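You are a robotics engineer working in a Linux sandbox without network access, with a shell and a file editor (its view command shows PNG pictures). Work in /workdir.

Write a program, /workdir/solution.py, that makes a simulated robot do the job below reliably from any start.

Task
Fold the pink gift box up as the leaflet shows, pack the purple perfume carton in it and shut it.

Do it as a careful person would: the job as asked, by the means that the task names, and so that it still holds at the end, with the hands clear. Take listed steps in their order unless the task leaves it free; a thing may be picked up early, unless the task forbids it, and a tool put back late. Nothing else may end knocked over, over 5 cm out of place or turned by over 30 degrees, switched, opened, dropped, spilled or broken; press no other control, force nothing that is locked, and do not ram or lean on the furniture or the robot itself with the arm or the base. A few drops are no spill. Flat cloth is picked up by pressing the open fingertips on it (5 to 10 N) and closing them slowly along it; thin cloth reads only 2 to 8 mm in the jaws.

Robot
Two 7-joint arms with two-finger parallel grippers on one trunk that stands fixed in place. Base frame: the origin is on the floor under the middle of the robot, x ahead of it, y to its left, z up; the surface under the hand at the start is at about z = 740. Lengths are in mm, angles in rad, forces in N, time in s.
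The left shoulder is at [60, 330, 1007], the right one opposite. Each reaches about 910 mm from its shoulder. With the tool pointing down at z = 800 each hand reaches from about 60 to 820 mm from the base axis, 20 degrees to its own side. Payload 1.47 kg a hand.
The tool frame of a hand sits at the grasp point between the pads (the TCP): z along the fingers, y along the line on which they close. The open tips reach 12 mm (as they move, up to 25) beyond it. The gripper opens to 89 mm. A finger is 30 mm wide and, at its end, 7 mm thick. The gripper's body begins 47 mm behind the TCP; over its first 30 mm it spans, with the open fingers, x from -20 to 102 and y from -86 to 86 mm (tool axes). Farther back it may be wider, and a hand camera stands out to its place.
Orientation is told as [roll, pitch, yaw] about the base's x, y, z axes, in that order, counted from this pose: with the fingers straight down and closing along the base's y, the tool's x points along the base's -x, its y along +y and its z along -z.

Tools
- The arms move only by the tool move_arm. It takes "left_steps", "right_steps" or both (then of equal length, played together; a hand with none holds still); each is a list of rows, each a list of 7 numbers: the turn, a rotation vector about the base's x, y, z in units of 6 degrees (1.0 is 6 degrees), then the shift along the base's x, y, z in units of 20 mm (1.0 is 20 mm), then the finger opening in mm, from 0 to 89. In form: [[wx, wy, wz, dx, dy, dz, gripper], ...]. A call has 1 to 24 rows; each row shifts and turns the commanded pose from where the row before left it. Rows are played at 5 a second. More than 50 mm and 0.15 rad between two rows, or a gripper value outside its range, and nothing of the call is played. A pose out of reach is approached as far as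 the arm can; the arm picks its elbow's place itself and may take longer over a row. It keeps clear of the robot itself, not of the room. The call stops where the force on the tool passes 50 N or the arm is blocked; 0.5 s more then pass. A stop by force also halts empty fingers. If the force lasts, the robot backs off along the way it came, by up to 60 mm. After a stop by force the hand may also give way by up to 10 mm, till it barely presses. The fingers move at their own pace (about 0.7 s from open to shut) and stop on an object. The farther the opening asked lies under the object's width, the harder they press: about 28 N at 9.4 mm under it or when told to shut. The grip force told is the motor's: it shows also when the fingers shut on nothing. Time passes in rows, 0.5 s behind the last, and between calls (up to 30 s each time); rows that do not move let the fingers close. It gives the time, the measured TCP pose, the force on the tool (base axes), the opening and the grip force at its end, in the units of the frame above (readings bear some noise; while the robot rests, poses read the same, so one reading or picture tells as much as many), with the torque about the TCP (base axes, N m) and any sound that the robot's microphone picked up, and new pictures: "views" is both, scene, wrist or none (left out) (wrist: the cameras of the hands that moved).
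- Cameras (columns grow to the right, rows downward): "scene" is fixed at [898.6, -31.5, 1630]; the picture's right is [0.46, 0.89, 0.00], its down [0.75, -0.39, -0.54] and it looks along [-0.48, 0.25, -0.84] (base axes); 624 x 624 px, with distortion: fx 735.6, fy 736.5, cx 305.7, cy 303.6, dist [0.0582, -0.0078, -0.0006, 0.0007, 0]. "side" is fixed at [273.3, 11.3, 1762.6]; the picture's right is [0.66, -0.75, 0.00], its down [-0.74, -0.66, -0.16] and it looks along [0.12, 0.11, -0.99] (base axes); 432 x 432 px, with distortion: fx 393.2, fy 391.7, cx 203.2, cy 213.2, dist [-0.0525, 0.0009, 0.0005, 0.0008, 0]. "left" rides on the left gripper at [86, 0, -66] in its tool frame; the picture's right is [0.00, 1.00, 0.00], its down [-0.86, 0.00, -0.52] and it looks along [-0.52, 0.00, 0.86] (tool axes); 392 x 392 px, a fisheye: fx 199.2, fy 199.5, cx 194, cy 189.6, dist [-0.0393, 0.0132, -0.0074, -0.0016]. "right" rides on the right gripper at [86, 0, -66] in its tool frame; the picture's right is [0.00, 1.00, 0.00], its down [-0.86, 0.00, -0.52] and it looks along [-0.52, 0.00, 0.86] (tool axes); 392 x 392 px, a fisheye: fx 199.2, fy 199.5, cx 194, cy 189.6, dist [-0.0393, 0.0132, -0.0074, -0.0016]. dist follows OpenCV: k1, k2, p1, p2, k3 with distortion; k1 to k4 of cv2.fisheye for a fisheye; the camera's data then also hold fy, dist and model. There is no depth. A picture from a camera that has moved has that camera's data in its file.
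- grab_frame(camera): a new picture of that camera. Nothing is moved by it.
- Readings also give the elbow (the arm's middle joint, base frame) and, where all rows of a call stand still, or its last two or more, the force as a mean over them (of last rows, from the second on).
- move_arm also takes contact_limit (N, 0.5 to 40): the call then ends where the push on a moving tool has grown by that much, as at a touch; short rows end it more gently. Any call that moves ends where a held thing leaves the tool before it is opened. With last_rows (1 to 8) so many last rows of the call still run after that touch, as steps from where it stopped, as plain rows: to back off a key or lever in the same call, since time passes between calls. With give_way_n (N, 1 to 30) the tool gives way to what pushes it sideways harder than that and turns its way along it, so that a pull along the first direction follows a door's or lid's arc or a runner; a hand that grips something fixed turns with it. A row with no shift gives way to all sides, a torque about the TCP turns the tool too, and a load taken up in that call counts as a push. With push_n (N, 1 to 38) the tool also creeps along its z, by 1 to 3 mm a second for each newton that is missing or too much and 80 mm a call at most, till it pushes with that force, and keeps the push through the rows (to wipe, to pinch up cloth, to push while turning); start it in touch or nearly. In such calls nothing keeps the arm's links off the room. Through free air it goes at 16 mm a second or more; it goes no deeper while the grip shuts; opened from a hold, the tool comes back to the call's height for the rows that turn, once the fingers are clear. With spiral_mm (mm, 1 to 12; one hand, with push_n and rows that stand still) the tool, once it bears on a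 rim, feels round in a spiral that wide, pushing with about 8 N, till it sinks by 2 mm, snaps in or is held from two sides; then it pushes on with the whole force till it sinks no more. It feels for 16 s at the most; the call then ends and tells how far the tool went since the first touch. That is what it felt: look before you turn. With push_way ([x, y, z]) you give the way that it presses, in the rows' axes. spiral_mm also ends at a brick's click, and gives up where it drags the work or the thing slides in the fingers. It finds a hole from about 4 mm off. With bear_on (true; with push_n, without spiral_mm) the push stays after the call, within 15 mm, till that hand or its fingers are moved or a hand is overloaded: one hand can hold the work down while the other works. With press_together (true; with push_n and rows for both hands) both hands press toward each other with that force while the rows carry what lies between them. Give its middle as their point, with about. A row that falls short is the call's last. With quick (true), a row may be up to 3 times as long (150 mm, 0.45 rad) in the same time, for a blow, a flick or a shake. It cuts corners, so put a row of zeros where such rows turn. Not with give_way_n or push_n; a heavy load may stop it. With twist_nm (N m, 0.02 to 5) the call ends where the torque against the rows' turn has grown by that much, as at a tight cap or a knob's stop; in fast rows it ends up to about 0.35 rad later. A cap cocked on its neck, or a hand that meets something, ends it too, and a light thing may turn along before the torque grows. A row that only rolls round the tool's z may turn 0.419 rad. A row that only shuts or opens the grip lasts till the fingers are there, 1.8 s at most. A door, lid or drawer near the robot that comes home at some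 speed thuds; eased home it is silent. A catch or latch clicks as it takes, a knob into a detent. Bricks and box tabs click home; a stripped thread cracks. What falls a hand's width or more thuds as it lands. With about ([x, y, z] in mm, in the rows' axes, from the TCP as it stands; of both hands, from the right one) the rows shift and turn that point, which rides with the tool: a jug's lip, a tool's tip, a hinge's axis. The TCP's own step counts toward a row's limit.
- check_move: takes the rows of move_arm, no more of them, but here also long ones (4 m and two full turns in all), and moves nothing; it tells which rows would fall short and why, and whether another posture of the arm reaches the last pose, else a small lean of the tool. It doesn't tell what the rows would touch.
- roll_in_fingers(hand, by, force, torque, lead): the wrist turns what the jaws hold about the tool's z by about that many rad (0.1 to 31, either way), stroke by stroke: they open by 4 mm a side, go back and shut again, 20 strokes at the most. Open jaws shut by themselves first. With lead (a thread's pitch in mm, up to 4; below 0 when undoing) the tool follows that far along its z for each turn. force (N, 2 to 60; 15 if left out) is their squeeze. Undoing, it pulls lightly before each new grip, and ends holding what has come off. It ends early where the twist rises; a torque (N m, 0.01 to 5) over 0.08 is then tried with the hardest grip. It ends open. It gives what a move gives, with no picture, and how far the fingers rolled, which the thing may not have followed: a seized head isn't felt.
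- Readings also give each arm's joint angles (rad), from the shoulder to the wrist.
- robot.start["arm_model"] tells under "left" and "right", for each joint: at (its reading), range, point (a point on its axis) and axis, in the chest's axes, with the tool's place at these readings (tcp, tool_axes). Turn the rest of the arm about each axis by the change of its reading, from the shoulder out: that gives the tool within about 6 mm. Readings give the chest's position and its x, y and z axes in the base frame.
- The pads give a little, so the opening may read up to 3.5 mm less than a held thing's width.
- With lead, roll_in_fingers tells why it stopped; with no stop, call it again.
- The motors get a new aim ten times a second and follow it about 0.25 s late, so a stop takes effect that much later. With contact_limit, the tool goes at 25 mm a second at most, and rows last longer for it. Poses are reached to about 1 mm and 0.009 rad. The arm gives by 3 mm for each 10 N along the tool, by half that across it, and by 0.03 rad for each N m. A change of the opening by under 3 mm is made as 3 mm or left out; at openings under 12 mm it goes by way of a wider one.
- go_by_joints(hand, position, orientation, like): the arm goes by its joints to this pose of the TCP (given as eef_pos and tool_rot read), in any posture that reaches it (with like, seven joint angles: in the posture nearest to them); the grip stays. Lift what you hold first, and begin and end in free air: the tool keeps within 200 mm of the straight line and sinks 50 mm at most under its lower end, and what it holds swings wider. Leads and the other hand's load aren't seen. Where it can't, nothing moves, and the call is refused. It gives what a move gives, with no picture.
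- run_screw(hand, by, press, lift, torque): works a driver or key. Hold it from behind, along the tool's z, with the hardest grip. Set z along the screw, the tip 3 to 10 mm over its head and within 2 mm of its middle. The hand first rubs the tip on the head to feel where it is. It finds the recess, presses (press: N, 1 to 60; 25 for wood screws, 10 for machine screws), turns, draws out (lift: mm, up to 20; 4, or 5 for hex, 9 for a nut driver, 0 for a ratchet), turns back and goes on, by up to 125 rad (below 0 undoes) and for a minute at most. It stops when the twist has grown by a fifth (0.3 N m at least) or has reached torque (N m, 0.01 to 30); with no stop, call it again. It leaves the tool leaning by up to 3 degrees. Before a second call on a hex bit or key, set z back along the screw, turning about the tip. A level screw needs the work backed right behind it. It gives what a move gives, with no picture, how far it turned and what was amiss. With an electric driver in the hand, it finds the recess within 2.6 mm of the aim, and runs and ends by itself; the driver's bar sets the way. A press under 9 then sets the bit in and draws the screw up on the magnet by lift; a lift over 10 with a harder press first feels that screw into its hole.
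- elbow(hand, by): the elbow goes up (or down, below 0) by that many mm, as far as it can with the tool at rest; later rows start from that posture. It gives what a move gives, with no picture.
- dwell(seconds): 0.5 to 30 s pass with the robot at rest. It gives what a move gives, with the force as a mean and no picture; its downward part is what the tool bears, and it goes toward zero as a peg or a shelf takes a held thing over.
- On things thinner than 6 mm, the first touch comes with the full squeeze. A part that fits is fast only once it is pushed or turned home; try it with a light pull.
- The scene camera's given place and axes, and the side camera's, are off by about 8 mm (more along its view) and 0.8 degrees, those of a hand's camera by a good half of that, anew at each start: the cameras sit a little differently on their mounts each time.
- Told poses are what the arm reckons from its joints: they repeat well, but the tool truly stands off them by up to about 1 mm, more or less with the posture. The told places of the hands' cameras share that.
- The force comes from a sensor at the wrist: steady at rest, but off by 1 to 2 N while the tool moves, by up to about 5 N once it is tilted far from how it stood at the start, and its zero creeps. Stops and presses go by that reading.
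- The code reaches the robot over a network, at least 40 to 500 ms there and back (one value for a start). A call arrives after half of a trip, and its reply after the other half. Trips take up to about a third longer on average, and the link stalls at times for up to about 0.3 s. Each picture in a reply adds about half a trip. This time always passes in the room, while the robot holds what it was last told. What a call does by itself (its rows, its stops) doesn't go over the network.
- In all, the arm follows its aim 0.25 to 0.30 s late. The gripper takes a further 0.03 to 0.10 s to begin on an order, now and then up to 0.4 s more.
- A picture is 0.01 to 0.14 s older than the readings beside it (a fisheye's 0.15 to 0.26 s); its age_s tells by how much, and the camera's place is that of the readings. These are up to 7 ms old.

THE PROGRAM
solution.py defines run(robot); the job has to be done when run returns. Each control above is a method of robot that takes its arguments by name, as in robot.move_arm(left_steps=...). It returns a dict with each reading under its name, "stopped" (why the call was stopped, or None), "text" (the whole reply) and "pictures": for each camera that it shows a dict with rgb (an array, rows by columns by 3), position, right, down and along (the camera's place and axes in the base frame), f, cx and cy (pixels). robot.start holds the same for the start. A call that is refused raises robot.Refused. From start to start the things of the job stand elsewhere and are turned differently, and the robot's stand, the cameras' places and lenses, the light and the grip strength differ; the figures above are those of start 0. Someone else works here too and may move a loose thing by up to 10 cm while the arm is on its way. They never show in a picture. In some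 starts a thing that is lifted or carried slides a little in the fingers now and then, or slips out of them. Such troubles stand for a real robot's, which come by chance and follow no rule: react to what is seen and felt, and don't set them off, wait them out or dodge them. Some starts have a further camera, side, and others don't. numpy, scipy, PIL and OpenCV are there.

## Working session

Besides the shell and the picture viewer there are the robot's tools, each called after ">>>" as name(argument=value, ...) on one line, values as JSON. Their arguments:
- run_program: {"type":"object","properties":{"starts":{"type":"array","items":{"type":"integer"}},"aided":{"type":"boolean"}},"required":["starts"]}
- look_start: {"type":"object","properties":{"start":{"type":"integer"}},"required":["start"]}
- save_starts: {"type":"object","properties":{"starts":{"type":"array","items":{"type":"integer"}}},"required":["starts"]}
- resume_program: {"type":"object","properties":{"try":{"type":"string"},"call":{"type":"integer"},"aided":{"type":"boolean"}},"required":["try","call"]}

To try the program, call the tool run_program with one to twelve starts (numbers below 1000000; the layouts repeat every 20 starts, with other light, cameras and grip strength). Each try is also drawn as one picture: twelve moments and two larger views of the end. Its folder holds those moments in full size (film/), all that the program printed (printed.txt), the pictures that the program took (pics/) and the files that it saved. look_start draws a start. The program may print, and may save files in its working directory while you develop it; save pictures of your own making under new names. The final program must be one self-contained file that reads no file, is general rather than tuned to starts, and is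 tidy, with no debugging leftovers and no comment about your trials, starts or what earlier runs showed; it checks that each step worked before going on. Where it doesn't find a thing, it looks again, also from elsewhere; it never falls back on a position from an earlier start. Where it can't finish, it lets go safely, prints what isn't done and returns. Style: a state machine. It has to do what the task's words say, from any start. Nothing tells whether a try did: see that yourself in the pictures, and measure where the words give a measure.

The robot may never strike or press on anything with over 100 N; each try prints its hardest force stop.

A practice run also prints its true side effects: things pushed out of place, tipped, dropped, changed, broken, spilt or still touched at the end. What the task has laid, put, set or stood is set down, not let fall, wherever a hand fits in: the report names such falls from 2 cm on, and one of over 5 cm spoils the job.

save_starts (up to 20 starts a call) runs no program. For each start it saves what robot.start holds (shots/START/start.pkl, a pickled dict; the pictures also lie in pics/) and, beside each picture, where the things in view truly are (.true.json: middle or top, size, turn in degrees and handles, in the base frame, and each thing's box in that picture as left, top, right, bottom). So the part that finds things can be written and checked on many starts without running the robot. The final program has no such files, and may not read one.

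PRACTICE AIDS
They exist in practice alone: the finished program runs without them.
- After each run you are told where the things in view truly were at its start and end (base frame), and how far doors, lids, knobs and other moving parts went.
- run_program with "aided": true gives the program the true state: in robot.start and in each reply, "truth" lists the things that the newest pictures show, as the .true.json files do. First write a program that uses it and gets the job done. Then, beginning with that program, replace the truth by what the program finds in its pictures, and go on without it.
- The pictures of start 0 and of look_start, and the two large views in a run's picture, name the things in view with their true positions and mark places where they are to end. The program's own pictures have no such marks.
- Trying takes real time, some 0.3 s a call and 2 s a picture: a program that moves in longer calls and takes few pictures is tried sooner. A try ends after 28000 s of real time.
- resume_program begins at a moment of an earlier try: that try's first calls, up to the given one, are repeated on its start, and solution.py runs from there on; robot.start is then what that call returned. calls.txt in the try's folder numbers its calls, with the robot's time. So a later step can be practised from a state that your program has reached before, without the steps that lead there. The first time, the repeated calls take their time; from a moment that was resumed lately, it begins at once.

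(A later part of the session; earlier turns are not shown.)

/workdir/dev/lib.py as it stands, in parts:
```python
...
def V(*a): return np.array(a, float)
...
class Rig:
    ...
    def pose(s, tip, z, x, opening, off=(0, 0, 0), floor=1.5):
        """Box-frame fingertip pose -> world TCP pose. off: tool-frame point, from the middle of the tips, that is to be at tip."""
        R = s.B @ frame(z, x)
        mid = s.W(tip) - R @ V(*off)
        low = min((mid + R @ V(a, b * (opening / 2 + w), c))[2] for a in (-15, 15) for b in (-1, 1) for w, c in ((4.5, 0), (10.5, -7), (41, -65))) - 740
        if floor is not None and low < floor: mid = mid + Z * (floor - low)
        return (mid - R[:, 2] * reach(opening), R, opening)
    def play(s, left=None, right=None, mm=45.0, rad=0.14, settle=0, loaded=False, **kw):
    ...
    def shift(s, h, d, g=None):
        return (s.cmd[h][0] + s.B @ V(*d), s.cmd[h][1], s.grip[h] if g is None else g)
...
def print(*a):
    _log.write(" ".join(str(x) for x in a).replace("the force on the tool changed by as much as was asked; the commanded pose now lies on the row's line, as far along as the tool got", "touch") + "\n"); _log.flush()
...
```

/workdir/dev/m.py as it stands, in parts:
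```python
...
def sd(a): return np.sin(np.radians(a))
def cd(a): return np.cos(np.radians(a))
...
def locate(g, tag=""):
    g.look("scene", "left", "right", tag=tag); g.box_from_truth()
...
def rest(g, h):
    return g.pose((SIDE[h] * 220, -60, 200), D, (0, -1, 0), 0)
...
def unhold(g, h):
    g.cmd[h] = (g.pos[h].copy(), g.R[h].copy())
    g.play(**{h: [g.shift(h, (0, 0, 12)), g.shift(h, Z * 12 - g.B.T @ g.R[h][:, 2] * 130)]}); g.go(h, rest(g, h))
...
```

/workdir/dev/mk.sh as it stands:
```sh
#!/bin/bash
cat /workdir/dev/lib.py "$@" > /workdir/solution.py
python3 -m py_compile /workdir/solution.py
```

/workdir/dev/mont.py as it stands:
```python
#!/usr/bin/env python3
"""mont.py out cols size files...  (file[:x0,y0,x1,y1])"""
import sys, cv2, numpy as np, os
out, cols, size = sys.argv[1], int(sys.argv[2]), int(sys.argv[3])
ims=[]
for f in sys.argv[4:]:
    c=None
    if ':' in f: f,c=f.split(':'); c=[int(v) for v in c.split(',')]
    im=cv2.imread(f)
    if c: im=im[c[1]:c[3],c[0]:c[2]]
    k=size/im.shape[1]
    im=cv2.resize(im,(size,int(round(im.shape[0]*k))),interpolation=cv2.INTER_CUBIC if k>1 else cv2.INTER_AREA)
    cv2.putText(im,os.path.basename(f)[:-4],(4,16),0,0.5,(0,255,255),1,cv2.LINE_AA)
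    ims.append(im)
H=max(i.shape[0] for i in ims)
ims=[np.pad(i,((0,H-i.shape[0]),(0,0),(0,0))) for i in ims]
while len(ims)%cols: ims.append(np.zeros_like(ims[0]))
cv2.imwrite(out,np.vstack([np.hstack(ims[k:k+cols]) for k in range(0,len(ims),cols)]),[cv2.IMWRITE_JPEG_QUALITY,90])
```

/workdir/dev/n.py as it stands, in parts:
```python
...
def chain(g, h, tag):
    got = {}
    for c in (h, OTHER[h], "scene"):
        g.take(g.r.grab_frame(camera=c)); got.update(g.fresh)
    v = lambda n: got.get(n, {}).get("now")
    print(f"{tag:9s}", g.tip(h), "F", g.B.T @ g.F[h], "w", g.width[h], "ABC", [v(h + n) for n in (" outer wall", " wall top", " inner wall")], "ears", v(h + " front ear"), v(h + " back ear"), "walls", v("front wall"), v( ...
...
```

View /workdir/start0/pics/000_scene.png

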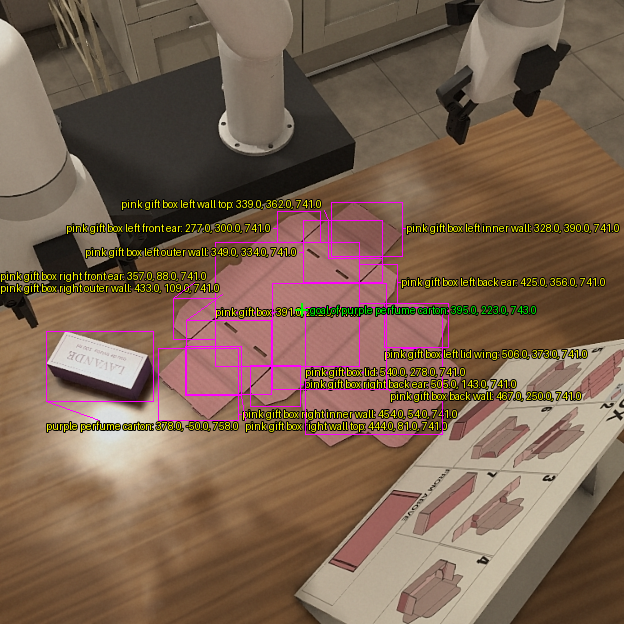

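```bash
cd /workdir; dev/lg 2; ls runs/046_start3 runs/046_start3/pics | head -60; cat shots/3/pics/*scene*.true.json | head -c 5000
```

```text
/workdir/runs/045_start3/
  >  BW=51 LOW=1 lid=1 ROW=1 TF=1 box (array([463.,  58.,   1.]), -89.0, 0)
pinch          t=171 L tip[-62.  146.4 115. ] F[ 0.5  1.4 -0.7] w2.9
  > moved BW=82 FW=1 LFE=1 LOW=1 lid=6 ROW=1 TF=0 box (array([-1., -6.,  2.]), -90.0, 0)
  > 140 BW=135 FW=1 LBE=-1 LFE=1 lid=6 TF=-0 box (array([-1., -2.,  2.]), -90.0, 0)
[  0.7  -1.8 -10.4 160.4 102.6  59.  -35.3]
   OFF right 5.6 0.014
  > taken BW=139 FW=1 LBE=-6 LFE=1 lid=1 RBE=-6 TF=-0 box (array([-1., -2.,  1.]), -90.0, 0)
               t=192 L tip[-62.4 -59.3  95.2] F[-1.7 -1.2  1.9] w3.1 R tip[30.2 17.6 36.2] F[0.  3.9 4.3] w0.0
   OFF right 10.7 0.017
  > 158 BW=144 FW=1 LBE=-15 LFE=1 lid=2 RBE=-15 box (array([-1., -4.,  1.]), -90.0, 0)
               t=195 L tip[-63.9 -78.7  66. ] F[-1.1  1.2 -1.2] w54.4 R tip[29.6 13.5 32. ] F[0.8 3.7 9.4] w0.0
  > pressed BW=155 FW=1 LFE=1 lid=2 RBE=-49 box (array([-1., -4.,  1.]), -90.0, 0)
               t=199 L tip[-64.  -78.7  66.1] F[-1.   1.2 -1.3] w54.4 R tip[29.1 10.2 23.1] F[-0.4  7.  24.2] w0.0
repinched      t=204 L tip[-62.  -67.4  82.3] F[-1.2 -1.2 -1.4] w4.0 R tip[30.2  7.  22.6] F[-1.8  2.8 14.4] w0.0
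   OFF right 24.8 0.029
  > upright BW=92 FW=1 LBE=-32 LFE=1 LLW=1 LOW=1 lid=-3 RBE=-32 TF=0 box (array([2., 8., 6.]), -89.0, 2)
   OFF left 4.7 0.005
  > tipped BW=79 FW=1 LBE=-25 LFE=1 LOW=1 lid=-10 RFE=1 ROW=1 box (array([ 4., 11., 15.]), -90.0, 10)
tipped         t=228 L tip[-60.  128.  132.1] F[2.2 2.3 6.5] w3.1 R tip[  39.4 -150.6   39.5] F[ 0.3 -0.3  0. ] w0.0
{'pink gift box': (array([ 4., 11., 15.]), 10), 'front wall': (array([  5., -68.,  29.]), None)}
  > laid BW=89 FW=1 LBE=-24 LFE=1 LOW=1 lid=-4 RBE=-32 RFE=1 ROW=1 box (array([ 1.,  9., 11.]), -88.0, 10)
hold           t=250 L tip[-25.3  24.6   4.3] F[ 1.3 -1.  25.2] w0.0 R tip[ 35.7 -98.5   6.3] F[ 0.7 -0.9 -5.2] w0.0
  > pressed BW=85 FW=25 LBE=-24 LFE=1 LOW=1 lid=-4 RBE=-32 RFE=1 ROW=1 box (array([1.2, 5. , 1. ]), -87.0, 0)
front 70   [ 38.8 -77.7  36.6] F [ 0.5 -3.  -3.9] w 0.0 [62.0]
front 100  [ 38.3 -53.6  42.9] F [ 0.1 -4.2 -4.2] w 0.0 [93.0]
front 130  [ 37.8 -29.9  37.5] F [ 0.2 -4.   0.7] w 0.0 [123.5]
   OFF right 7.4 0.011
front 156  [ 37.4 -18.3  28. ] F [ 4.4 -7.2  9. ] w 0.0 [142.7]
pressed    [ 37.3 -11.6  15.9] F [ 4.4 -7.6 30.6] w 0.0 [161.6, -78.9]
  > front LBE=-24 LFE=-41 RBE=-32 RFE=-41 box (array([-1.1, -0.9,  1. ]), -86.0, 0)
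hold           t=297 L tip[-12.4  -3.2   2.9] F[-1.3 -1.3 24.2] w0.0
ear 0      [123.6  71.7  16.9] F [ 0.2  1.2 -0.4] w 0.0 [2.7, 84.1]
ear 168    [60.4 32.  18.1] F [ 0.7 -0.3  0.3] w 0.0 [162.9, 81.4]
ear 0      [123.3 -71.7  17.2] F [ 0.4 -0.  -0.4] w 0.0 [-3.3, 89.9]
ear 168    [ 59.9 -31.4  19.3] F [ 0.6  1.2 -0.3] w 0.0 [165.1, 81.0]
  > ears LBE=-24 LFE=-41 RBE=84 RFE=86 box (array([-0.1, -1. ,  1. ]), -86.0, 0)
hold           t=361 R tip[13.3 -4.1  2.6] F[ 5.1 -3.8 25.6] w0.0
ear 0      [-123.7   71.2   16.9] F [ 0.1  1.8 -0.9] w 0.0 [3.0, 82.0]
ear 168    [-59.7  32.4  17.7] F [-0.7  0.1 -0.2] w 0.0 [165.2, 82.1]
ear 0      [-123.9  -71.5   17.2] F [-0.6  0.5 -0.7] w 0.0 [4.0, 81.9]
ear 168    [-61.2 -31.4  18.6] F [-0.9  1.8  0. ] w 0.0 [164.8, 81.4]
  > ears LBE=85 LFE=86 RBE=84 RFE=86 box (array([ 0.9, -1.1,  1. ]), -86.0, 0)
EARS DONE 419.0
hold           t=435 R tip[42.4 -3.4  7.8] F[ 1.7 -2.1 23.2] w0.0
  >  BW=82 FW=81 LBE=85 LFE=86 lid=-4 RBE=84 RFE=86 box (array([0., 0., 1.]), -86.0, 0)
seat      [-91.8   1.1  53.6] F [0.  0.3 4.6] w 80.0 ABC [0.0, -0.0, -0.0] ears 86.3 86.2 walls 82.1 78.3 [0. 0. 1.]
   OFF left 4.1 0.019
drawn     [-91.6   2.3  51.2] F [-0.5  0.9  5.4] w 52.4 ABC [0.0, -0.0, -0.0] ears 85.8 90.2 walls 89.2 86.6 [0. 0. 1.]
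seated    [-92.6   0.1 120.7] F [0.  0.4 0.2] w 51.6 ABC [None, None, None] ears 85.8 85.4 walls 89.2 83.6 [0. 0. 1.]
p1 [-203.9    0.7    0.8] [-6.9  0.6  2.7]
peeled    [-198.9    0.2   44.1] F [0.5 0.4 0.2] w 41.5 ABC [0.1, -0.5, 23.9] ears 85.8 85.4 walls 89.2 83.6 [0. 0. 1.]
free      [-143.9   -0.7  120.1] F [-0.3  0.2  0.3] w 30.4 ABC [38.3, 1.4, 24.9] ears None None walls 88.8 83.6 [0. 0. 1.]
r1        [-130.4    0.9   66.4] F [-0.8  0.9 -0.3] w 0.0 ABC [64.2, 2.0, 25.9] ears 86.9 85.4 walls 88.5 83.6 [0. 0. 1.]
up        [-94.7  -0.1  80.2] F [-0.2  0.5  0.7] w 0.0 ABC [87.4, 3.6, 29.1] ears 89.2 89.0 walls 88.5 83.6 [0. 0. 1.]
open      [-113.4    0.2   80. ] F [-0.4  0.4  0.9] w 43.6 ABC [88.1, 4.8, 32.9] ears 89.3 89.1 walls 88.5 83.6 [0. 0. 1.]
over 60   [-86.    0.1  78.6] F [-1.3  0.6  1.6] w 43.9 ABC [90.5, 11.8, 48.2] ears 90.0 90.1 walls 88.5 83.6 [0. 0. 1.]
over 90   [-73.7  -0.4  59.9] F [-0.7  1.   2.5] w 44.4 ABC [90.5, 15.6, 74.0] ears 90.1 90.1 walls 88.5 83.6 [0. 0. 1.]
over 120  [-75.8  -0.7  39. ] F [ 0.2 -0.2  2.1] w 41.5 ABC [90.0, 13.1, 108.9] ears 89.5 89.5 walls 88.5 83.6 [0. 0. 1.]
over 145  [-80.1  -0.5  26.7] F [2.3 1.1 1.3] w 31.2 ABC [88.8, 12.1, 130.7] ears 89.4 89.2 walls 88.5 83.7 [0. 0. 1.]
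pinch 22  [-83.6   0.7  23.4] F [1.2 1.1 4.7] w 22.3 ABC [90.5, 20.1, 134.7] ears 90.0 89.9 walls 88.5 84.0 [0. 0. 1.]
pinch 15  [-87.3   0.7  22.1] F [0.9 1.  2.8] w 16.8 ABC [90.5, 36.3, 129.1] ears 90.0 89.9 walls 88.5 84.2 [-1.   0.1  2. ]
pinch 0   [-90.6   0.4  21.8] F [-0.9  0.3  3. ] w 11.2 ABC [90.6, 51.8, 124.3] ears 90.0 90.0 walls 88.5 84.4 [-1.   0.1  2. ]
   OFF left 5.4 0.006
down 16   [-89.4  -0.1  20.8] F [ 0.2 -4.3 14.1] w 9.2 ABC [90.5, 59.0, 120.4] ears 89.9 89.9 walls 88.6 84.5 [ 0.9 -1.1  2. ]
   OFF left 10.8 0.008
down 10   [-89.2   0.1  20.2] F [ 0.6 -9.6 26.8] w 9.2 ABC [90.5, 60.4, 119.1] ears 89.9 89.9 walls 88.6 84.5 [ 0.9 -1.1  2. ]
   OFF left 12.5 0.008
down 4    [-89.1   1.9  15.8] F [ 0.5 -7.3 27.9] w 9.2 ABC [90.4, 61.4, 118.2] ears 89.8 89.9 walls 88.7 84.5 [ 1.  -0.1  2. ]
let go    [-89.6   0.3  11.1] F [ 0.1  0.2 -0.2] w 26.8 ABC [88.6, 44.9, 113.1] ears 89.4 89.3 walls 88.6 84.5 [-7.9  1.6  5. ]
wide      [-89.5   0.   15.2] F [0.  0.5 0.6] w 80.0 ABC [57.6, 32.3, 80.3] ears 86.2 85.4 walls 88.6 84.5 [-6.9  1.5  1. ]
  > side LBE=85 LFE=86 LIW=80 LLW=-1 LOW=52 LWT=32 RBE=84 RFE=86 ROW=1 box (array([-5.9,  1.4,  1. ]), -86.0, 0)
/workdir/runs/046_start3/
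  >  BW=84 FW=88 LBE=89 LFE=89 LIW=29 LLW=-1 LOW=87 LWT=4 RBE=84 RFE=86 box (array([511., 138.,   1.]), -86.0, 0)
low       [-106.7   -0.5   53.5] F [-0.7 -0.5  0.5] w 0.0 ABC [90.0, 2.3, 25.6] ears 89.5 89.5 walls 88.5 83.6 [0. 0. 1.]
push 6    [-105.4   -0.1   53.5] F [-4.9 -1.4  1.9] w 0.0 ABC [90.8, 7.3, 25.6] ears 97.2 93.6 walls 88.3 83.5 [0. 0. 1.]
push 12   [-103.8   -0.    53.8] F [-10.6  -2.3   6. ] w 0.0 ABC [91.4, 11.4, 25.6] ears 114.6 100.3 walls 88.0 83.3 [0. 0. 1.]
push 16   [-102.3    0.3   53.6] F [-13.   -2.5   9.6] w 0.0 ABC [91.5, 23.1, 25.6] ears 116.9 101.4 walls 88.0 83.2 [0. 0. 1.]
push 20   [-98.9   0.5  52.2] F [-13.6  -4.7  14.2] w 0.0 ABC [91.4, 51.5, 25.6] ears 117.0 100.1 walls 88.0 83.2 [0. 0. 1.]
over      [-91.3   0.3  64. ] F [-18.    1.7   1. ] w 0.0 ABC [91.8, 46.5, 25.6] ears 138.9 104.9 walls 87.7 83.1 [4.1 0.7 7. ]
   OFF left 4.0 0.009
on        [-88.8   1.1  63.3] F [-23.7   2.9   2.8] w 0.0 ABC [92.2, 48.5, 25.9] ears 155.6 109.9 walls 87.7 83.0 [6.1 1.6 7. ]
top 10    [-88.5   0.7  51.7] F [-21.6  -1.2   8.8] w 0.0 ABC [92.2, 55.3, 26.0] ears 155.6 109.9 walls 87.7 83.0 [9.1 1.4 1. ]
top 20    [-87.9   1.   51. ] F [-21.7  -7.2  21.8] w 0.0 ABC [92.2, 60.2, 26.0] ears 155.6 109.9 walls 87.7 83.0 [9.1 1.4 1. ]
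   STOPPED: stopped in row 4 (right hand): the force on the tool passed its limit at 97 N (the readings are from after the
up        [-82.5  -0.9  69.4] F [-0.2  0.7  1.3] w 0.0 ABC [81.1, 38.3, 27.7] ears 89.3 87.8 walls 87.7 83.1 [9.1 1.4 1. ]
runs/046_start3:
calls.txt
film
film.png
log.txt
pics
printed.txt
solution.py
trace.txt

runs/046_start3/pics:
346_scene.json
346_scene.png
347_left.json
347_left.png
348_right.json
348_right.png
350_left.json
350_left.png
351_right.json
351_right.png
352_scene.json
352_scene.png
354_left.json
354_left.png
355_right.json
355_right.png
356_scene.json
356_scene.png
358_left.json
358_left.png
359_right.json
359_right.png
360_scene.json
360_scene.png
362_left.json
362_left.png
363_right.json
363_right.png
364_scene.json
364_scene.png
366_left.json
366_left.png
367_right.json
367_right.png
368_scene.json
368_scene.png
371_left.json
371_left.png
372_right.json
372_right.png
373_scene.json
373_scene.png
375_left.json
375_left.png
376_right.json
376_right.png
377_scene.json
377_scene.png
379_left.json
{"time_s": 0.0, "things": [{"name": "pink gift box", "centre": [475.0, 142.0, 741.0], "size": [186.0, 108.0, 3.0], "yaw": -97.0, "tilt": 0, "foot_top_z": [740.0, 743.0], "box": [236, 320, 370, 437]}, {"name": "purple perfume carton", "centre": [557.0, -112.0, 758.0], "size": [120.0, 52.0, 36.0], "yaw": 21.0, "tilt": 0, "foot_top_z": [740.0, 776.0], "box": [258, 229, 337, 270]}, {"name": "pink gift box inside", "top": [479.0, 142.0, 743.0], "size": [142.0, 81.0], "yaw": -97.0}, {"name": "pink gift box right inner wall", "centre": [452.0, -36.0, 741.0], "handles": [[450.0, -54.0, 741.0]], "moves": "turns", "axis": [-0.99, 0.13, 0.0], "pivot": [456.0, -10.0, 741.0], "now": 0.0, "shut_open": [90.0, 0.0], "box": [314, 278, 389, 313]}, {"name": "pink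 gift box right wall top", "centre": [456.0, -7.0, 741.0], "moves": "turns", "axis": [-0.99, 0.13, 0.0], "pivot": [457.0, -3.0, 741.0], "now": 0.0, "shut_open": [90.0, 0.0], "box": [312, 297, 381, 315]}, {"name": "pink gift box right back ear", "centre": [539.0, 19.0, 741.0], "handles": [[533.0, 2.0, 741.0]], "moves": "turns", "axis": [-0.99, 0.13, 0.0], "pivot": [544.0, 43.0, 741.0], "now": 0.0, "shut_open": [90.0, 0.0], "box": [263, 296, 306, 321]}, {"name": "pink gift box right outer wall", "centre": [460.0, 23.0, 741.0], "moves": "turns", "axis": [-0.99, 0.13, 0.0], "pivot": [463.0, 50.0, 741.0], "now": -0.0, "shut_open": [90.0, 0.0], "box": [297, 299, 382, 339]}, {"name": "pink gift box right lid wing", "centre": [622.0, 21.0, 741.0], "handles": [[631.0, 3.0, 741.0]], "moves": "turns", "axis": [-0.99, 0.13, 0.0], "pivot": [621.0, 41.0, 741.0], "now": 0.0, "shut_open": [90.0, 0.0], "box": [199, 286, 259, 315]}, {"name": "pink gift box right front ear", "centre": [382.0, 40.0, 741.0], "handles": [[384.0, 21.0, 741.0]], "moves": "turns", "axis": [-0.99, 0.13, 0.0], "pivot": [383.0, 63.0, 741.0], "now": -0.0, "shut_open": [90.0, 0.0], "box": [372, 320, 409, 349]}, {"name": "pink gift box left front ear", "centre": [411.0, 265.0, 741.0], "handles": [[417.0, 282.0, 741.0]], "moves": "turns", "axis": [0.99, -0.13, 0.0], "pivot": [406.0, 242.0, 741.0], "now": -0.0, "shut_open": [90.0, 0.0], "box": [310, 434, 364, 477]}, {"name": "pink gift box front wall", "centre": [396.0, 152.0, 741.0], "moves": "turns", "axis": [0.13, 0.99, 0.0], "pivot": [422.0, 149.0, 741.0], "now": 0.0, "shut_open": [90.0, 0.0], "box": [322, 339, 407, 448]}, {"name": "pink gift box left outer wall", "centre": [491.0, 261.0, 741.0], "moves": "turns", "axis": [0.99, -0.13, 0.0], "pivot": [487.0, 235.0,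 741.0], "now": -0.0, "shut_open": [90.0, 0.0], "box": [214, 410, 321, 472]}, {"name": "pink gift box back wall", "centre": [555.0, 132.0, 741.0], "moves": "turns", "axis": [-0.13, -0.99, 0.0], "pivot": [529.0, 135.0, 741.0], "now": -0.0, "shut_open": [90.0, 0.0], "box": [199, 313, 295, 410]}, {"name": "pink gift box left wall top", "centre": [494.0, 291.0, 741.0], "moves": "turns", "axis": [0.99, -0.13, 0.0], "pivot": [494.0, 287.0, 741.0], "now": 0.0, "shut_open": [90.0, 0.0], "box": [216, 443, 302, 474]}, {"name": "pink gift box left inner wall", "centre": [498.0, 320.0, 741.0], "handles": [[500.0, 338.0, 741.0]], "moves": "turns", "axis": [0.99, -0.13, 0.0], "pivot": [495.0, 294.0, 741.0], "now": 0.0, "shut_open": [90.0, 0.0], "box": [195, 446, 299, 513]}, {"name": "pink gift box lid", "centre": [633.0, 122.0, 741.0], "moves": "turns", "axis": [-0.13, -0.99, 0.0], "pivot": [581.0, 128.0, 741.0], "now": -0.0, "shut_open": [90.0, 0.0], "box": [130, 299, 259, 394]}]}
```

```bash
cd /workdir; cat > dev/r5.py <<'EOF'
def run(robot):
    g = Rig(robot); locate(g); h = "left"; s = -1; cam = (0, -1, 0)
    F = lambda x, z, op: g.pose((s * (x + op / 2), 0, z), D, cam, op)
    def Q(b, c, r):
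        e = V(-sd(b + c), cd(b + c)); n = V(cd(b + c), sd(b + c))
        p = V(92.8, 54.6) + 7 * V(-sd(b), cd(b)) + e * r + 1.5 * n
        corner = V(np.interp(b + c, (80, 100), (-4.5, 0)), 0)
        low = min((V(*k) - corner) @ n for k in ((0, 0), (-4.5, 0), (-10.5, 7)))
        return p - corner - n * low
    x, z = Q(4, 29, 9); print(x, z)
    g.play(left=[F(x + 1, z + 4, 0), F(x + 1, z, 0)], mm=4, settle=1)
    g.play(left=[F(x + 1, z, op) for op in (14, 14, 24, 24, 34, 34, 44, 44)], settle=1); chain(g, h, "open")
    last = V(4, 29, 9)
    for k in ((14, 42, 9), (30, 45, 9), (50, 45, 10), (70, 45, 11), (90, 47, 13), (90, 65, 22), (90, 80, 30)):
        way = []
        for t in np.linspace(last, k, 5)[1:]:
            x, z = Q(*t); way.append(F(x, z, 44 if t[1] < 50 else 30))
        g.play(left=way, settle=1, loaded=True); last = V(*k); chain(g, h, f"{k}")
    unhold(g, "right")
    for op, z in ((22, 22), (16, 20), (12, 20), (0, 20)):
        g.play(**{h: [F(min(96 - op, 89.75 - op / 2), z, op)] * 2}, settle=3, loaded=True); chain(g, h, f"pinch {op}")
    g.play(**{h: F(89.75 - 13, 20, 26)}, settle=3); chain(g, h, "let go")
    g.play(**{h: F(89.75 - 40, 20, 80)}, settle=3); chain(g, h, "wide")
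    g.play(**{h: g.shift(h, (0, 0, 100))}); g.go(h, rest(g, h)); locate(g, "end")
EOF
dev/mk.sh dev/m.py dev/n.py dev/r5.py
```

```text
(no output)
```

>>> resume_program(try="045", call=299, aided=true)

```text
refused: try: one of 035_start3, 036_start3, 037_start3, 038_start3, 039_start3, 040_start3, 041_start3, 042_start3, 043_start3, 044_start3, 045_start3, 046_start3
```

```bash
cd /workdir; dev/lg
```

```text
/workdir/runs/046_start3/
  >  BW=84 FW=88 LBE=89 LFE=89 LIW=29 LLW=-1 LOW=87 LWT=4 RBE=84 RFE=86 box (array([511., 138.,   1.]), -86.0, 0)
low       [-106.7   -0.5   53.5] F [-0.7 -0.5  0.5] w 0.0 ABC [90.0, 2.3, 25.6] ears 89.5 89.5 walls 88.5 83.6 [0. 0. 1.]
push 6    [-105.4   -0.1   53.5] F [-4.9 -1.4  1.9] w 0.0 ABC [90.8, 7.3, 25.6] ears 97.2 93.6 walls 88.3 83.5 [0. 0. 1.]
push 12   [-103.8   -0.    53.8] F [-10.6  -2.3   6. ] w 0.0 ABC [91.4, 11.4, 25.6] ears 114.6 100.3 walls 88.0 83.3 [0. 0. 1.]
push 16   [-102.3    0.3   53.6] F [-13.   -2.5   9.6] w 0.0 ABC [91.5, 23.1, 25.6] ears 116.9 101.4 walls 88.0 83.2 [0. 0. 1.]
push 20   [-98.9   0.5  52.2] F [-13.6  -4.7  14.2] w 0.0 ABC [91.4, 51.5, 25.6] ears 117.0 100.1 walls 88.0 83.2 [0. 0. 1.]
over      [-91.3   0.3  64. ] F [-18.    1.7   1. ] w 0.0 ABC [91.8, 46.5, 25.6] ears 138.9 104.9 walls 87.7 83.1 [4.1 0.7 7. ]
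   OFF left 4.0 0.009
on        [-88.8   1.1  63.3] F [-23.7   2.9   2.8] w 0.0 ABC [92.2, 48.5, 25.9] ears 155.6 109.9 walls 87.7 83.0 [6.1 1.6 7. ]
top 10    [-88.5   0.7  51.7] F [-21.6  -1.2   8.8] w 0.0 ABC [92.2, 55.3, 26.0] ears 155.6 109.9 walls 87.7 83.0 [9.1 1.4 1. ]
top 20    [-87.9   1.   51. ] F [-21.7  -7.2  21.8] w 0.0 ABC [92.2, 60.2, 26.0] ears 155.6 109.9 walls 87.7 83.0 [9.1 1.4 1. ]
   STOPPED: stopped in row 4 (right hand): the force on the tool passed its limit at 97 N (the readings are from after the
up        [-82.5  -0.9  69.4] F [-0.2  0.7  1.3] w 0.0 ABC [81.1, 38.3, 27.7] ears 89.3 87.8 walls 87.7 83.1 [9.1 1.4 1. ]
```

>>> resume_program(try="045_start3", call=299, aided=true)

```text
start 3: the program ran to its end; ended at 567 s after 73 calls; force stops 0; side effects: none; picture: runs/047_start3/film.png
truly, at the start (base frame, mm): pink gift box middle [475.0, 142.0, 741.0], turned -97.0 degrees; purple perfume carton middle [557.0, -112.0, 758.0], turned 21.0 degrees; pink gift box inside top [479.0, 142.0, 743.0], turned -97.0 degrees; pink gift box right inner wall middle [452.0, -36.0, 741.0], turned to 0.0 degrees (shut 90.0, open 0.0); pink gift box right wall top middle [456.0, -7.0, 741.0], turned to 0.0 degrees (shut 90.0, open 0.0); pink gift box right back ear middle [539.0, 19.0, 741.0], turned to 0.0 degrees (shut 90.0, open 0.0); pink gift box right outer wall middle [460.0, 23.0, 741.0], turned to -0.0 degrees (shut 90.0, open 0.0); pink gift box right lid wing middle [622.0, 21.0, 741.0], turned to 0.0 degrees (shut 90.0, open 0.0); pink gift box right front ear middle [382.0, 40.0, 741.0], turned to -0.0 degrees (shut 90.0, open 0.0); pink gift box left front ear middle [411.0, 265.0, 741.0], turned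 to -0.0 degrees (shut 90.0, open 0.0); pink gift box front wall middle [396.0, 152.0, 741.0], turned to 0.0 degrees (shut 90.0, open 0.0); pink gift box left outer wall middle [491.0, 261.0, 741.0], turned to -0.0 degrees (shut 90.0, open 0.0); pink gift box back wall middle [555.0, 132.0, 741.0], turned to -0.0 degrees (shut 90.0, open 0.0); pink gift box left wall top middle [494.0, 291.0, 741.0], turned to 0.0 degrees (shut 90.0, open 0.0); pink gift box left inner wall middle [498.0, 320.0, 741.0], turned to 0.0 degrees (shut 90.0, open 0.0); pink gift box lid middle [633.0, 122.0, 741.0], turned to -0.0 degrees (shut 90.0, open 0.0)
truly, at the end (base frame, mm): pink gift box middle [510.0, 137.0, 741.0], turned -86.0 degrees; purple perfume carton middle [466.0, -264.0, 758.0], turned 0.0 degrees; pink gift box inside top [514.0, 137.0, 743.0], turned -86.0 degrees; pink gift box left inner wall middle [502.0, 251.0, 809.0], turned to 76.1 degrees (shut 90.0, open 0.0); pink gift box left wall top middle [501.0, 265.0, 786.0], turned to 1.3 degrees (shut 90.0, open 0.0); pink gift box right lid wing middle [586.0, 41.0, 847.0], turned to 0.1 degrees (shut 90.0, open 0.0); pink gift box left lid wing middle [573.0, 243.0, 847.0], turned to -1.3 degrees (shut 90.0, open 0.0); pink gift box right inner wall middle [522.0, -42.0, 742.0], turned to -0.0 degrees (shut 90.0, open 0.0); pink gift box left front ear middle [473.0, 226.0, 767.0], turned to 85.9 degrees (shut 90.0, open 0.0); pink gift box left outer wall middle [503.0, 246.0, 762.0], turned to 51.6 degrees (shut 90.0, open 0.0); pink gift box right front ear middle [485.0, 43.0, 767.0], turned to 85.6 degrees (shut 90.0, open 0.0); pink gift box right wall top middle [520.0, -13.0, 742.0], turned to -0.0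 degrees (shut 90.0, open 0.0); pink gift box left back ear middle [537.0, 231.0, 769.0], turned to 85.4 degrees (shut 90.0, open 0.0); pink gift box right back ear middle [549.0, 47.0, 769.0], turned to 84.1 degrees (shut 90.0, open 0.0); pink gift box right outer wall middle [518.0, 17.0, 742.0], turned to 0.0 degrees (shut 90.0, open 0.0); pink gift box tuck flap middle [593.0, 142.0, 920.0], turned to -0.0 degrees (shut 90.0, open 0.0)
truly, parts that move: pink gift box right inner wall turns from 90 (shut) to 0 (open) degrees: 0 at the start, 0 to 0 on the way, -0 at the end; pink gift box right wall top turns from 90 (shut) to 0 (open) degrees: 0 at the start, 0 to 0 on the way, -0 at the end; pink gift box right back ear turns from 90 (shut) to 0 (open) degrees: 0 at the start, 0 to 84.2 on the way, 84.1 at the end; pink gift box right outer wall turns from 90 (shut) to 0 (open) degrees: -0 at the start, -0 to -0 on the way, 0 at the end; pink gift box right lid wing turns from 90 (shut) to 0 (open) degrees: 0 at the start, 0 to 0.1 on the way, 0.1 at the end; pink gift box right front ear turns from 90 (shut) to 0 (open) degrees: -0 at the start, -0 to 85.6 on the way, 85.6 at the end; pink gift box left front ear turns from 90 (shut) to 0 (open) degrees: -0 at the start, -0 to 90 on the way, 85.9 at the end; pink gift box front wall turns from 90 (shut) to 0 (open) degrees: 0 at the start, 0 to 88.5 on the way, 88.4 at the end
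```

```bash
cd /workdir; dev/lg
```

```text
/workdir/runs/047_start3/
  >  BW=84 FW=88 LBE=89 LFE=89 LIW=29 LLW=-1 LOW=87 LWT=4 RBE=84 RFE=86 box (array([511., 138.,   1.]), -86.0, 0)
94.19076004805231 70.61215663954323
open      [-116.5   -0.1   71. ] F [-0.2  0.3  1.6] w 43.6 ABC [89.1, 5.9, 35.4] ears 89.4 89.3 walls 88.5 83.5 [0. 0. 1.]
(14, 42, 9) [-112.3    0.4   68.3] F [-0.9 -0.6  3.7] w 43.6 ABC [90.5, 8.5, 39.8] ears 90.0 90.0 walls 88.5 83.5 [0. 0. 1.]
(30, 45, 9) [-107.9    0.8   66.1] F [-0.3 -0.7  5.5] w 44.4 ABC [90.5, 9.8, 44.9] ears 90.0 90.0 walls 88.5 83.5 [0. 0. 1.]
(50, 45, 10) [-100.5    0.9   61.4] F [-0.  -0.5  5.8] w 44.9 ABC [90.5, 12.5, 52.4] ears 90.0 90.0 walls 88.5 83.5 [0. 0. 1.]
(70, 45, 11) [-96.8   0.8  56. ] F [ 0.8 -0.1  5.8] w 45.6 ABC [87.5, 13.2, 64.6] ears 89.2 89.0 walls 88.5 83.5 [0. 0. 1.]
(90, 47, 13) [-97.2   0.8  47.9] F [ 0.7 -0.2  4.7] w 46.0 ABC [82.1, 13.2, 80.5] ears 88.7 88.0 walls 88.5 83.5 [0. 0. 1.]
   OFF left 4.3 0.008
(90, 65, 22) [-90.6   1.   39.7] F [-0.7 -0.3  9.7] w 32.9 ABC [81.9, 7.7, 99.0] ears 88.7 88.0 walls 88.5 83.5 [0. 0. 1.]
(90, 80, 30) [-94.4   1.8  29.1] F [-0.3 -1.2  9.1] w 34.0 ABC [78.6, 9.4, 112.5] ears 88.3 87.4 walls 88.5 83.5 [0. 0. 1.]
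   OFF right 19.8 0.024
   OFF left 4.9 0.011
pinch 22  [-86.    1.9  27.1] F [-1.1 -1.2 11.4] w 34.0 ABC [88.2, 4.1, 122.2] ears 89.3 89.2 walls 88.5 83.6 [0. 0. 1.]
   OFF left 4.8 0.011
pinch 16  [-88.2   2.2  25. ] F [-0.6 -1.3 11.1] w 34.4 ABC [86.0, 3.0, 127.9] ears 89.1 88.8 walls 88.5 83.6 [0. 0. 1.]
   OFF left 4.5 0.011
pinch 12  [-89.7   2.1  24.6] F [ 0.6 -0.5 10.2] w 34.8 ABC [86.0, 2.7, 128.1] ears 89.1 88.7 walls 88.5 83.7 [0. 0. 4.]
pinch 0   [-89.9   2.   23.3] F [-0.2  1.9  8.6] w 33.6 ABC [85.7, 0.7, 128.8] ears 89.1 88.7 walls 88.5 83.7 [-0.1 -1.   2. ]
let go    [-90.2   1.7  23.2] F [0.5 0.4 8. ] w 33.6 ABC [84.7, 1.2, 126.5] ears 89.0 88.5 walls 88.4 83.7 [ 0.9 -1.1  2. ]
wide      [-89.5  -0.8  18.5] F [0.6 0.6 5.5] w 81.1 ABC [80.3, 6.0, 116.9] ears 88.5 89.1 walls 88.4 84.2 [ 0.9 -1.1  1. ]
  > end LBE=85 LFE=86 LIW=76 LLW=-1 LOW=52 LWT=1 RBE=84 RFE=86 box (array([ 0.9, -1.1,  1. ]), -86.0, 0)
```

```bash
cd /workdir; ls runs/047_start3/pics/*.png | tr '\n' ' '; cd runs/047_start3/pics; python3 /workdir/dev/mont.py /tmp/m.png 4 392 $(ls *_left.png | sed -n '2p;4p;6p;8p') $(ls *_right.png | sed -n '2p;4p;6p;8p')
```

```text
runs/047_start3/pics/347_scene.png runs/047_start3/pics/348_left.png runs/047_start3/pics/349_right.png runs/047_start3/pics/352_left.png runs/047_start3/pics/353_right.png runs/047_start3/pics/354_scene.png runs/047_start3/pics/356_left.png runs/047_start3/pics/357_right.png runs/047_start3/pics/358_scene.png runs/047_start3/pics/360_left.png runs/047_start3/pics/361_right.png runs/047_start3/pics/362_scene.png runs/047_start3/pics/364_left.png runs/047_start3/pics/365_right.png runs/047_start3/pics/366_scene.png runs/047_start3/pics/368_left.png runs/047_start3/pics/369_right.png runs/047_start3/pics/370_scene.png runs/047_start3/pics/372_left.png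 runs/047_start3/pics/373_right.png runs/047_start3/pics/374_scene.png runs/047_start3/pics/376_left.png runs/047_start3/pics/377_right.png runs/047_start3/pics/378_scene.png runs/047_start3/pics/380_left.png runs/047_start3/pics/381_right.png runs/047_start3/pics/382_scene.png runs/047_start3/pics/388_left.png runs/047_start3/pics/389_right.png runs/047_start3/pics/390_scene.png runs/047_start3/pics/392_left.png runs/047_start3/pics/393_right.png runs/047_start3/pics/394_scene.png runs/047_start3/pics/396_left.png runs/047_start3/pics/397_right.png runs/047_start3/pics/398_scene.png runs/047_start3/pics/400_left.png runs/047_start3/pics/401_right.png runs/047_start3/pics/402_scene.png runs/047_start3/pics/405_left.png runs/047_start3/pics/406_right.png runs/047_start3/pics/407_scene.png runs/047_start3/pics/409_left.png runs/047_start3/pics/410_right.png runs/047_start3/pics/411_scene.png runs/047_start3/pics/417_scene.png runs/047_start3/pics/418_left.png runs/047_start3/pics/419_right.png 
```

View /tmp/m.png

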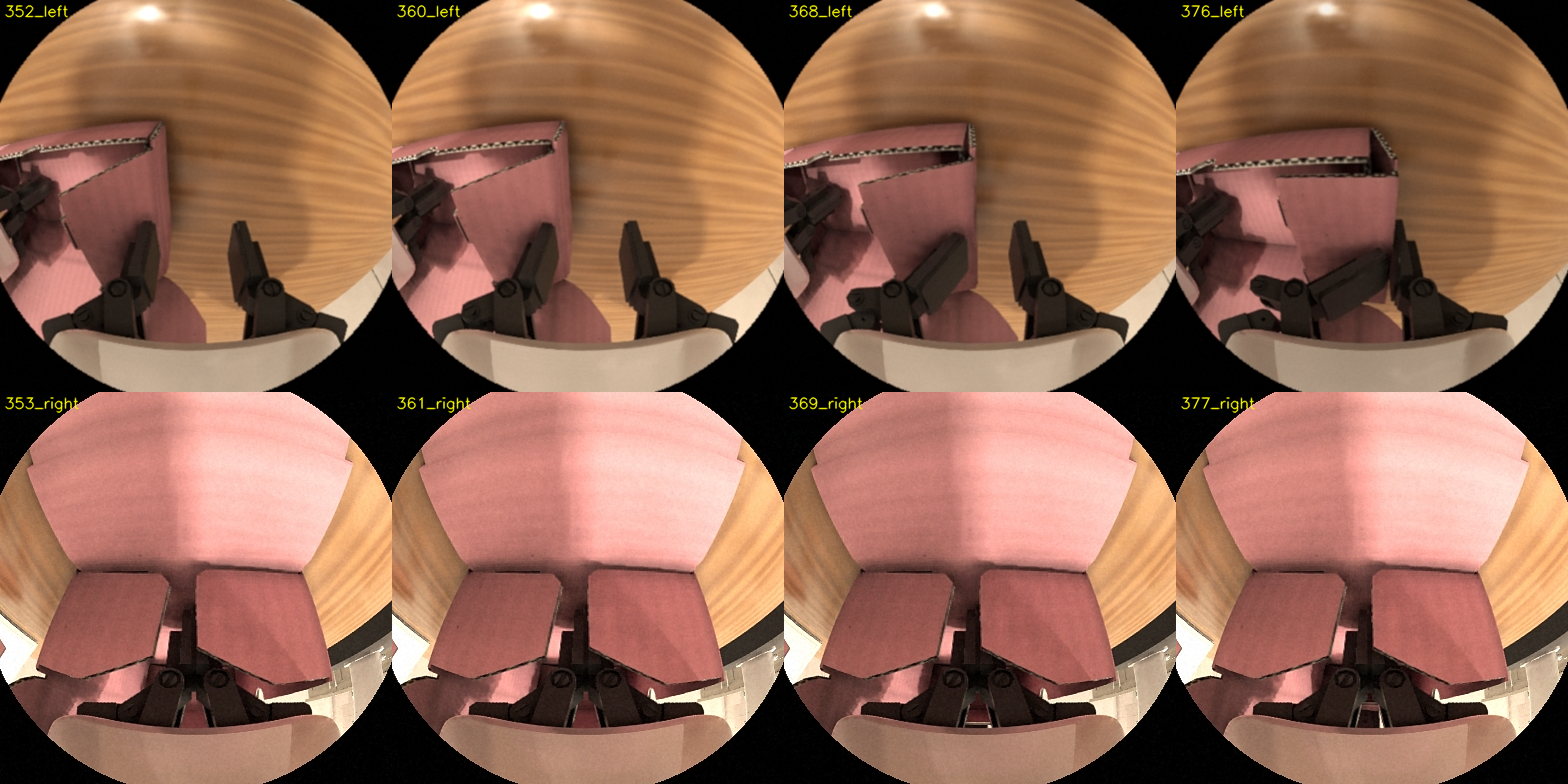

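```bash
cd /workdir
cat > dev/r5.py <<'EOF'
def run(robot):
    g = Rig(robot); locate(g); h = "left"; s = -1; cam = (0, -1, 0)
    F = lambda x, z, op: g.pose((s * (x + op / 2), 0, z), D, cam, op)
    def Q(b, c, r, shape):
        e = V(-sd(b + c), cd(b + c)); n = V(cd(b + c), sd(b + c))
        p = V(92.8, 54.6) + 7 * V(-sd(b), cd(b)) + e * r + 1.5 * n
        corner = V(np.interp(b + c, (80, 100), (-4.5, shape[0][0])), 0)
        low = min((V(*k) - corner) @ n for k in shape)
        return p - corner - n * low
    shut = ((4.5, 0), (-4.5, 0), (-10.5, 7), (10.5, 7)); one = ((0, 0), (-4.5, 0), (-10.5, 7))
    x, z = Q(4, 29, 9, shut); print(x, z)
    g.play(left=[F(x + 1, z + 4, 0), F(x + 1, z, 0)], mm=4, settle=1)
    last = V(4, 29, 9)
    for k in ((14, 42, 9), (30, 45, 9), (50, 45, 10), (70, 45, 11), (90, 47, 13), (100, 50, 14)):
        way = []
        for t in np.linspace(last, k, 5)[1:]:
            x, z = Q(*t, shut); way.append(F(x, z, 0))
        g.play(left=way, settle=1, loaded=True); last = V(*k); chain(g, h, f"{k}")
    g.play(left=[F(*Q(*t, shut), 0) for t in ((85, 45, 16), (65, 35, 18), (50, 25, 24))], settle=1); chain(g, h, "back")
    x, z = Q(50, 25, 24, shut)
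    g.play(left=[F(x, z, op) for op in (14, 14, 24, 24, 34, 34, 44, 44)], settle=1); chain(g, h, "open")
    last = V(50, 25, 24)
    for k in ((65, 40, 32), (80, 55, 36), (86, 70, 37)):
        way = []
        for t in np.linspace(last, k, 5)[1:]:
            x, z = Q(*t, one); way.append(F(x, z, float(min(44, round(97 - x))) if t[0] + t[1] > 110 else 44))
        g.play(left=way, settle=1, loaded=True); last = V(*k); chain(g, h, f"{k}")
    unhold(g, "right")
    for op, z in ((22, 20), (16, 20), (12, 20), (0, 20)):
        g.play(**{h: [F(min(96 - op, 89.75 - op / 2), z, op)] * 2}, settle=3, loaded=True); chain(g, h, f"pinch {op}")
    g.play(**{h: F(89.75 - 13, 20, 26)}, settle=3); chain(g, h, "let go")
    g.play(**{h: F(89.75 - 40, 20, 80)}, settle=3); chain(g, h, "wide")
    g.play(**{h: g.shift(h, (0, 0, 100))}); g.go(h, rest(g, h)); locate(g, "end")
EOF
dev/mk.sh dev/m.py dev/n.py dev/r5.py
```

```text
(no output)
```

>>> resume_program(try="045_start3", call=299, aided=true)

```text
start 3: the program ran to its end; ended at 574 s after 89 calls; force stops 0; side effects: none; picture: runs/048_start3/film.png
truly, at the start (base frame, mm): pink gift box middle [475.0, 142.0, 741.0], turned -97.0 degrees; purple perfume carton middle [557.0, -112.0, 758.0], turned 21.0 degrees; pink gift box inside top [479.0, 142.0, 743.0], turned -97.0 degrees; pink gift box right inner wall middle [452.0, -36.0, 741.0], turned to 0.0 degrees (shut 90.0, open 0.0); pink gift box right wall top middle [456.0, -7.0, 741.0], turned to 0.0 degrees (shut 90.0, open 0.0); pink gift box right back ear middle [539.0, 19.0, 741.0], turned to 0.0 degrees (shut 90.0, open 0.0); pink gift box right outer wall middle [460.0, 23.0, 741.0], turned to -0.0 degrees (shut 90.0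, open 0.0); pink gift box right lid wing middle [622.0, 21.0, 741.0], turned to 0.0 degrees (shut 90.0, open 0.0); pink gift box right front ear middle [382.0, 40.0, 741.0], turned to -0.0 degrees (shut 90.0, open 0.0); pink gift box left front ear middle [411.0, 265.0, 741.0], turned to -0.0 degrees (shut 90.0, open 0.0); pink gift box front wall middle [396.0, 152.0, 741.0], turned to 0.0 degrees (shut 90.0, open 0.0); pink gift box left outer wall middle [491.0, 261.0, 741.0], turned to -0.0 degrees (shut 90.0, open 0.0); pink gift box back wall middle [555.0, 132.0, 741.0], turned to -0.0 degrees (shut 90.0, open 0.0); pink gift box left wall top middle [494.0, 291.0, 741.0], turned to 0.0 degrees (shut 90.0, open 0.0); pink gift box left inner wall middle [498.0, 320.0, 741.0], turned to 0.0 degrees (shut 90.0, open 0.0); pink gift box lid middle [633.0, 122.0, 741.0], turned to -0.0 degrees (shut 90.0, open 0.0)
truly, at the end (base frame, mm): pink gift box middle [506.0, 143.0, 741.0], turned -86.0 degrees; purple perfume carton middle [466.0, -264.0, 758.0], turned 0.0 degrees; pink gift box inside top [510.0, 143.0, 743.0], turned -86.0 degrees; pink gift box left lid wing middle [565.0, 249.0, 847.0], turned to -1.3 degrees (shut 90.0, open 0.0); pink gift box left inner wall middle [498.0, 244.0, 805.0], turned to 36.5 degrees (shut 90.0, open 0.0); pink gift box left wall top middle [496.0, 267.0, 787.0], turned to 56.6 degrees (shut 90.0, open 0.0); pink gift box right lid wing middle [580.0, 47.0, 847.0], turned to 0.1 degrees (shut 90.0, open 0.0); pink gift box left outer wall middle [497.0, 252.0, 763.0], turned to 52.2 degrees (shut 90.0, open 0.0); pink gift box left front ear middle [467.0, 231.0, 767.0], turned to 86.0 degrees (shut 90.0, open 0.0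); pink gift box right inner wall middle [519.0, -36.0, 743.0], turned to 0.3 degrees (shut 90.0, open 0.0); pink gift box right front ear middle [481.0, 49.0, 767.0], turned to 85.5 degrees (shut 90.0, open 0.0); pink gift box right wall top middle [517.0, -7.0, 742.0], turned to 0.4 degrees (shut 90.0, open 0.0); pink gift box left back ear middle [531.0, 237.0, 768.0], turned to 85.5 degrees (shut 90.0, open 0.0); pink gift box right outer wall middle [515.0, 23.0, 742.0], turned to 0.4 degrees (shut 90.0, open 0.0); pink gift box right back ear middle [545.0, 53.0, 768.0], turned to 84.0 degrees (shut 90.0, open 0.0); pink gift box tuck flap middle [584.0, 149.0, 920.0], turned to -0.0 degrees (shut 90.0, open 0.0)
truly, parts that move: pink gift box right inner wall turns from 90 (shut) to 0 (open) degrees: 0 at the start, 0 to 0.3 on the way, 0.3 at the end; pink gift box right wall top turns from 90 (shut) to 0 (open) degrees: 0 at the start, 0 to 0.4 on the way, 0.4 at the end; pink gift box right back ear turns from 90 (shut) to 0 (open) degrees: 0 at the start, 0 to 84.2 on the way, 84 at the end; pink gift box right outer wall turns from 90 (shut) to 0 (open) degrees: -0 at the start, -0 to 0.4 on the way, 0.4 at the end; pink gift box right lid wing turns from 90 (shut) to 0 (open) degrees: 0 at the start, 0 to 0.1 on the way, 0.1 at the end; pink gift box right front ear turns from 90 (shut) to 0 (open) degrees: -0 at the start, -0 to 85.6 on the way, 85.5 at the end; pink gift box left front ear turns from 90 (shut) to 0 (open) degrees: -0 at the start, -0 to 95.8 on the way, 86 at the end; pink gift box front wall turns from 90 (shut) to 0 (open) degrees: 0 at the start, 0 to 88.5 on the way, 88.1 at the end
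```

```bash
cd /workdir; dev/lg
```

```text
/workdir/runs/048_start3/
  >  BW=84 FW=88 LBE=89 LFE=89 LIW=29 LLW=-1 LOW=87 LWT=4 RBE=84 RFE=86 box (array([511., 138.,   1.]), -86.0, 0)
94.19076004805231 70.61215663954323
(14, 42, 9) [-90.3  -0.2  68.1] F [-3.5 -0.5  1.8] w 0.0 ABC [90.5, 10.1, 37.7] ears 90.1 90.5 walls 88.5 83.6 [0. 0. 1.]
(30, 45, 9) [-87.6  -0.1  65.7] F [-5.3 -1.7  4.5] w 0.0 ABC [90.7, 17.2, 46.1] ears 95.6 93.0 walls 88.3 83.5 [0. 0. 1.]
(50, 45, 10) [-75.6   1.   61.4] F [-1.9  0.4  4.1] w 0.0 ABC [90.7, 40.4, 48.1] ears 95.8 92.8 walls 88.3 83.5 [0. 0. 1.]
(70, 45, 11) [-70.5   1.   56.4] F [-1.2  0.5  5. ] w 0.0 ABC [90.7, 55.9, 47.6] ears 95.4 92.4 walls 88.3 83.5 [0. 0. 1.]
(90, 47, 13) [-70.    0.7  47.6] F [0.7 0.4 4. ] w 0.0 ABC [87.9, 82.4, 45.5] ears 89.3 89.1 walls 88.3 83.5 [0. 0. 1.]
(100, 50, 14) [-69.4   0.6  44.7] F [0.9 0.2 3.8] w 0.0 ABC [87.5, 87.2, 45.9] ears 89.2 89.0 walls 88.3 83.6 [0. 0. 1.]
back      [-69.4  -0.2  66.6] F [0.2 0.4 1. ] w 0.0 ABC [75.5, 61.3, 32.0] ears 88.0 86.8 walls 88.3 83.6 [0. 0. 1.]
open      [-90.9   0.2  67.4] F [ 0.1 -0.   0.9] w 43.9 ABC [63.8, 67.9, 35.1] ears 86.7 85.4 walls 88.3 83.6 [0. 0. 1.]
(65, 40, 32) [-77.5   0.6  54.2] F [-1.1 -3.2  8.4] w 44.9 ABC [85.9, 79.7, 23.4] ears 89.1 88.8 walls 88.3 85.0 [0. 0. 1.]
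   OFF left 5.6 0.009
(80, 55, 36) [-82.4   1.8  35.5] F [-5.4 -0.9 10.4] w 41.2 ABC [90.6, 93.3, 43.4] ears 92.0 91.7 walls 88.2 85.1 [0. 0. 1.]
   OFF left 9.3 0.01
(86, 70, 37) [-87.8   2.   30.3] F [-6.2 -4.9 18.6] w 36.4 ABC [90.7, 93.8, 64.7] ears 94.2 91.8 walls 88.2 85.3 [0. 0. 1.]
   OFF right 19.7 0.022
   OFF left 9.8 0.011
pinch 22  [-86.5   3.   29.9] F [-2.2 -3.4 20.8] w 36.4 ABC [90.6, 94.4, 64.2] ears 94.1 92.1 walls 88.2 85.5 [1.1 0.9 1. ]
   OFF left 9.5 0.014
pinch 16  [-86.6   3.   29.8] F [ 0.6 -5.1 21.4] w 36.4 ABC [90.6, 94.5, 64.1] ears 93.7 92.0 walls 88.2 85.5 [1.1 0.9 1. ]
   OFF left 9.9 0.017
pinch 12  [-86.6   3.   29.7] F [ 3.4 -4.2 21.1] w 36.0 ABC [90.5, 94.8, 63.9] ears 91.8 91.8 walls 88.2 85.5 [1.1 0.9 1. ]
   OFF left 10.4 0.017
pinch 0   [-86.7   3.1  29.7] F [ 3.2 -5.4 23.5] w 36.4 ABC [90.5, 95.0, 63.6] ears 90.0 91.6 walls 88.2 85.6 [1.1 0.9 1. ]
   OFF left 13.6 0.024
let go    [-87.4   3.9  33.3] F [ 2.7 -6.1 28.5] w 32.9 ABC [89.9, 96.2, 62.8] ears 89.5 89.5 walls 88.2 85.6 [1.1 0.9 1. ]
   OFF left 6.2 0.025
wide      [-90.    0.2  13.6] F [ 2.5  1.3 14.3] w 79.6 ABC [87.3, 86.1, 55.2] ears 89.2 89.1 walls 88.1 85.6 [-1.1 -1.9 17. ]
   OFF left 9.0 0.01
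  > end LBE=86 LFE=86 LIW=36 LLW=-1 LOW=52 LWT=57 RBE=84 RFE=86 box (array([-5.3, -4.6,  1. ]), -86.0, 0)
```

```bash
cd /workdir; cd runs/048_start3/pics; ls *_left.png | tr '\n' ' '; python3 /workdir/dev/mont.py /tmp/m.png 4 392 $(ls *_left.png | sed -n '7,14p')
```

```text
348_left.png 352_left.png 356_left.png 360_left.png 364_left.png 368_left.png 372_left.png 376_left.png 380_left.png 384_left.png 388_left.png 392_left.png 401_left.png 405_left.png 409_left.png 413_left.png 418_left.png 423_left.png 434_left.png 
```

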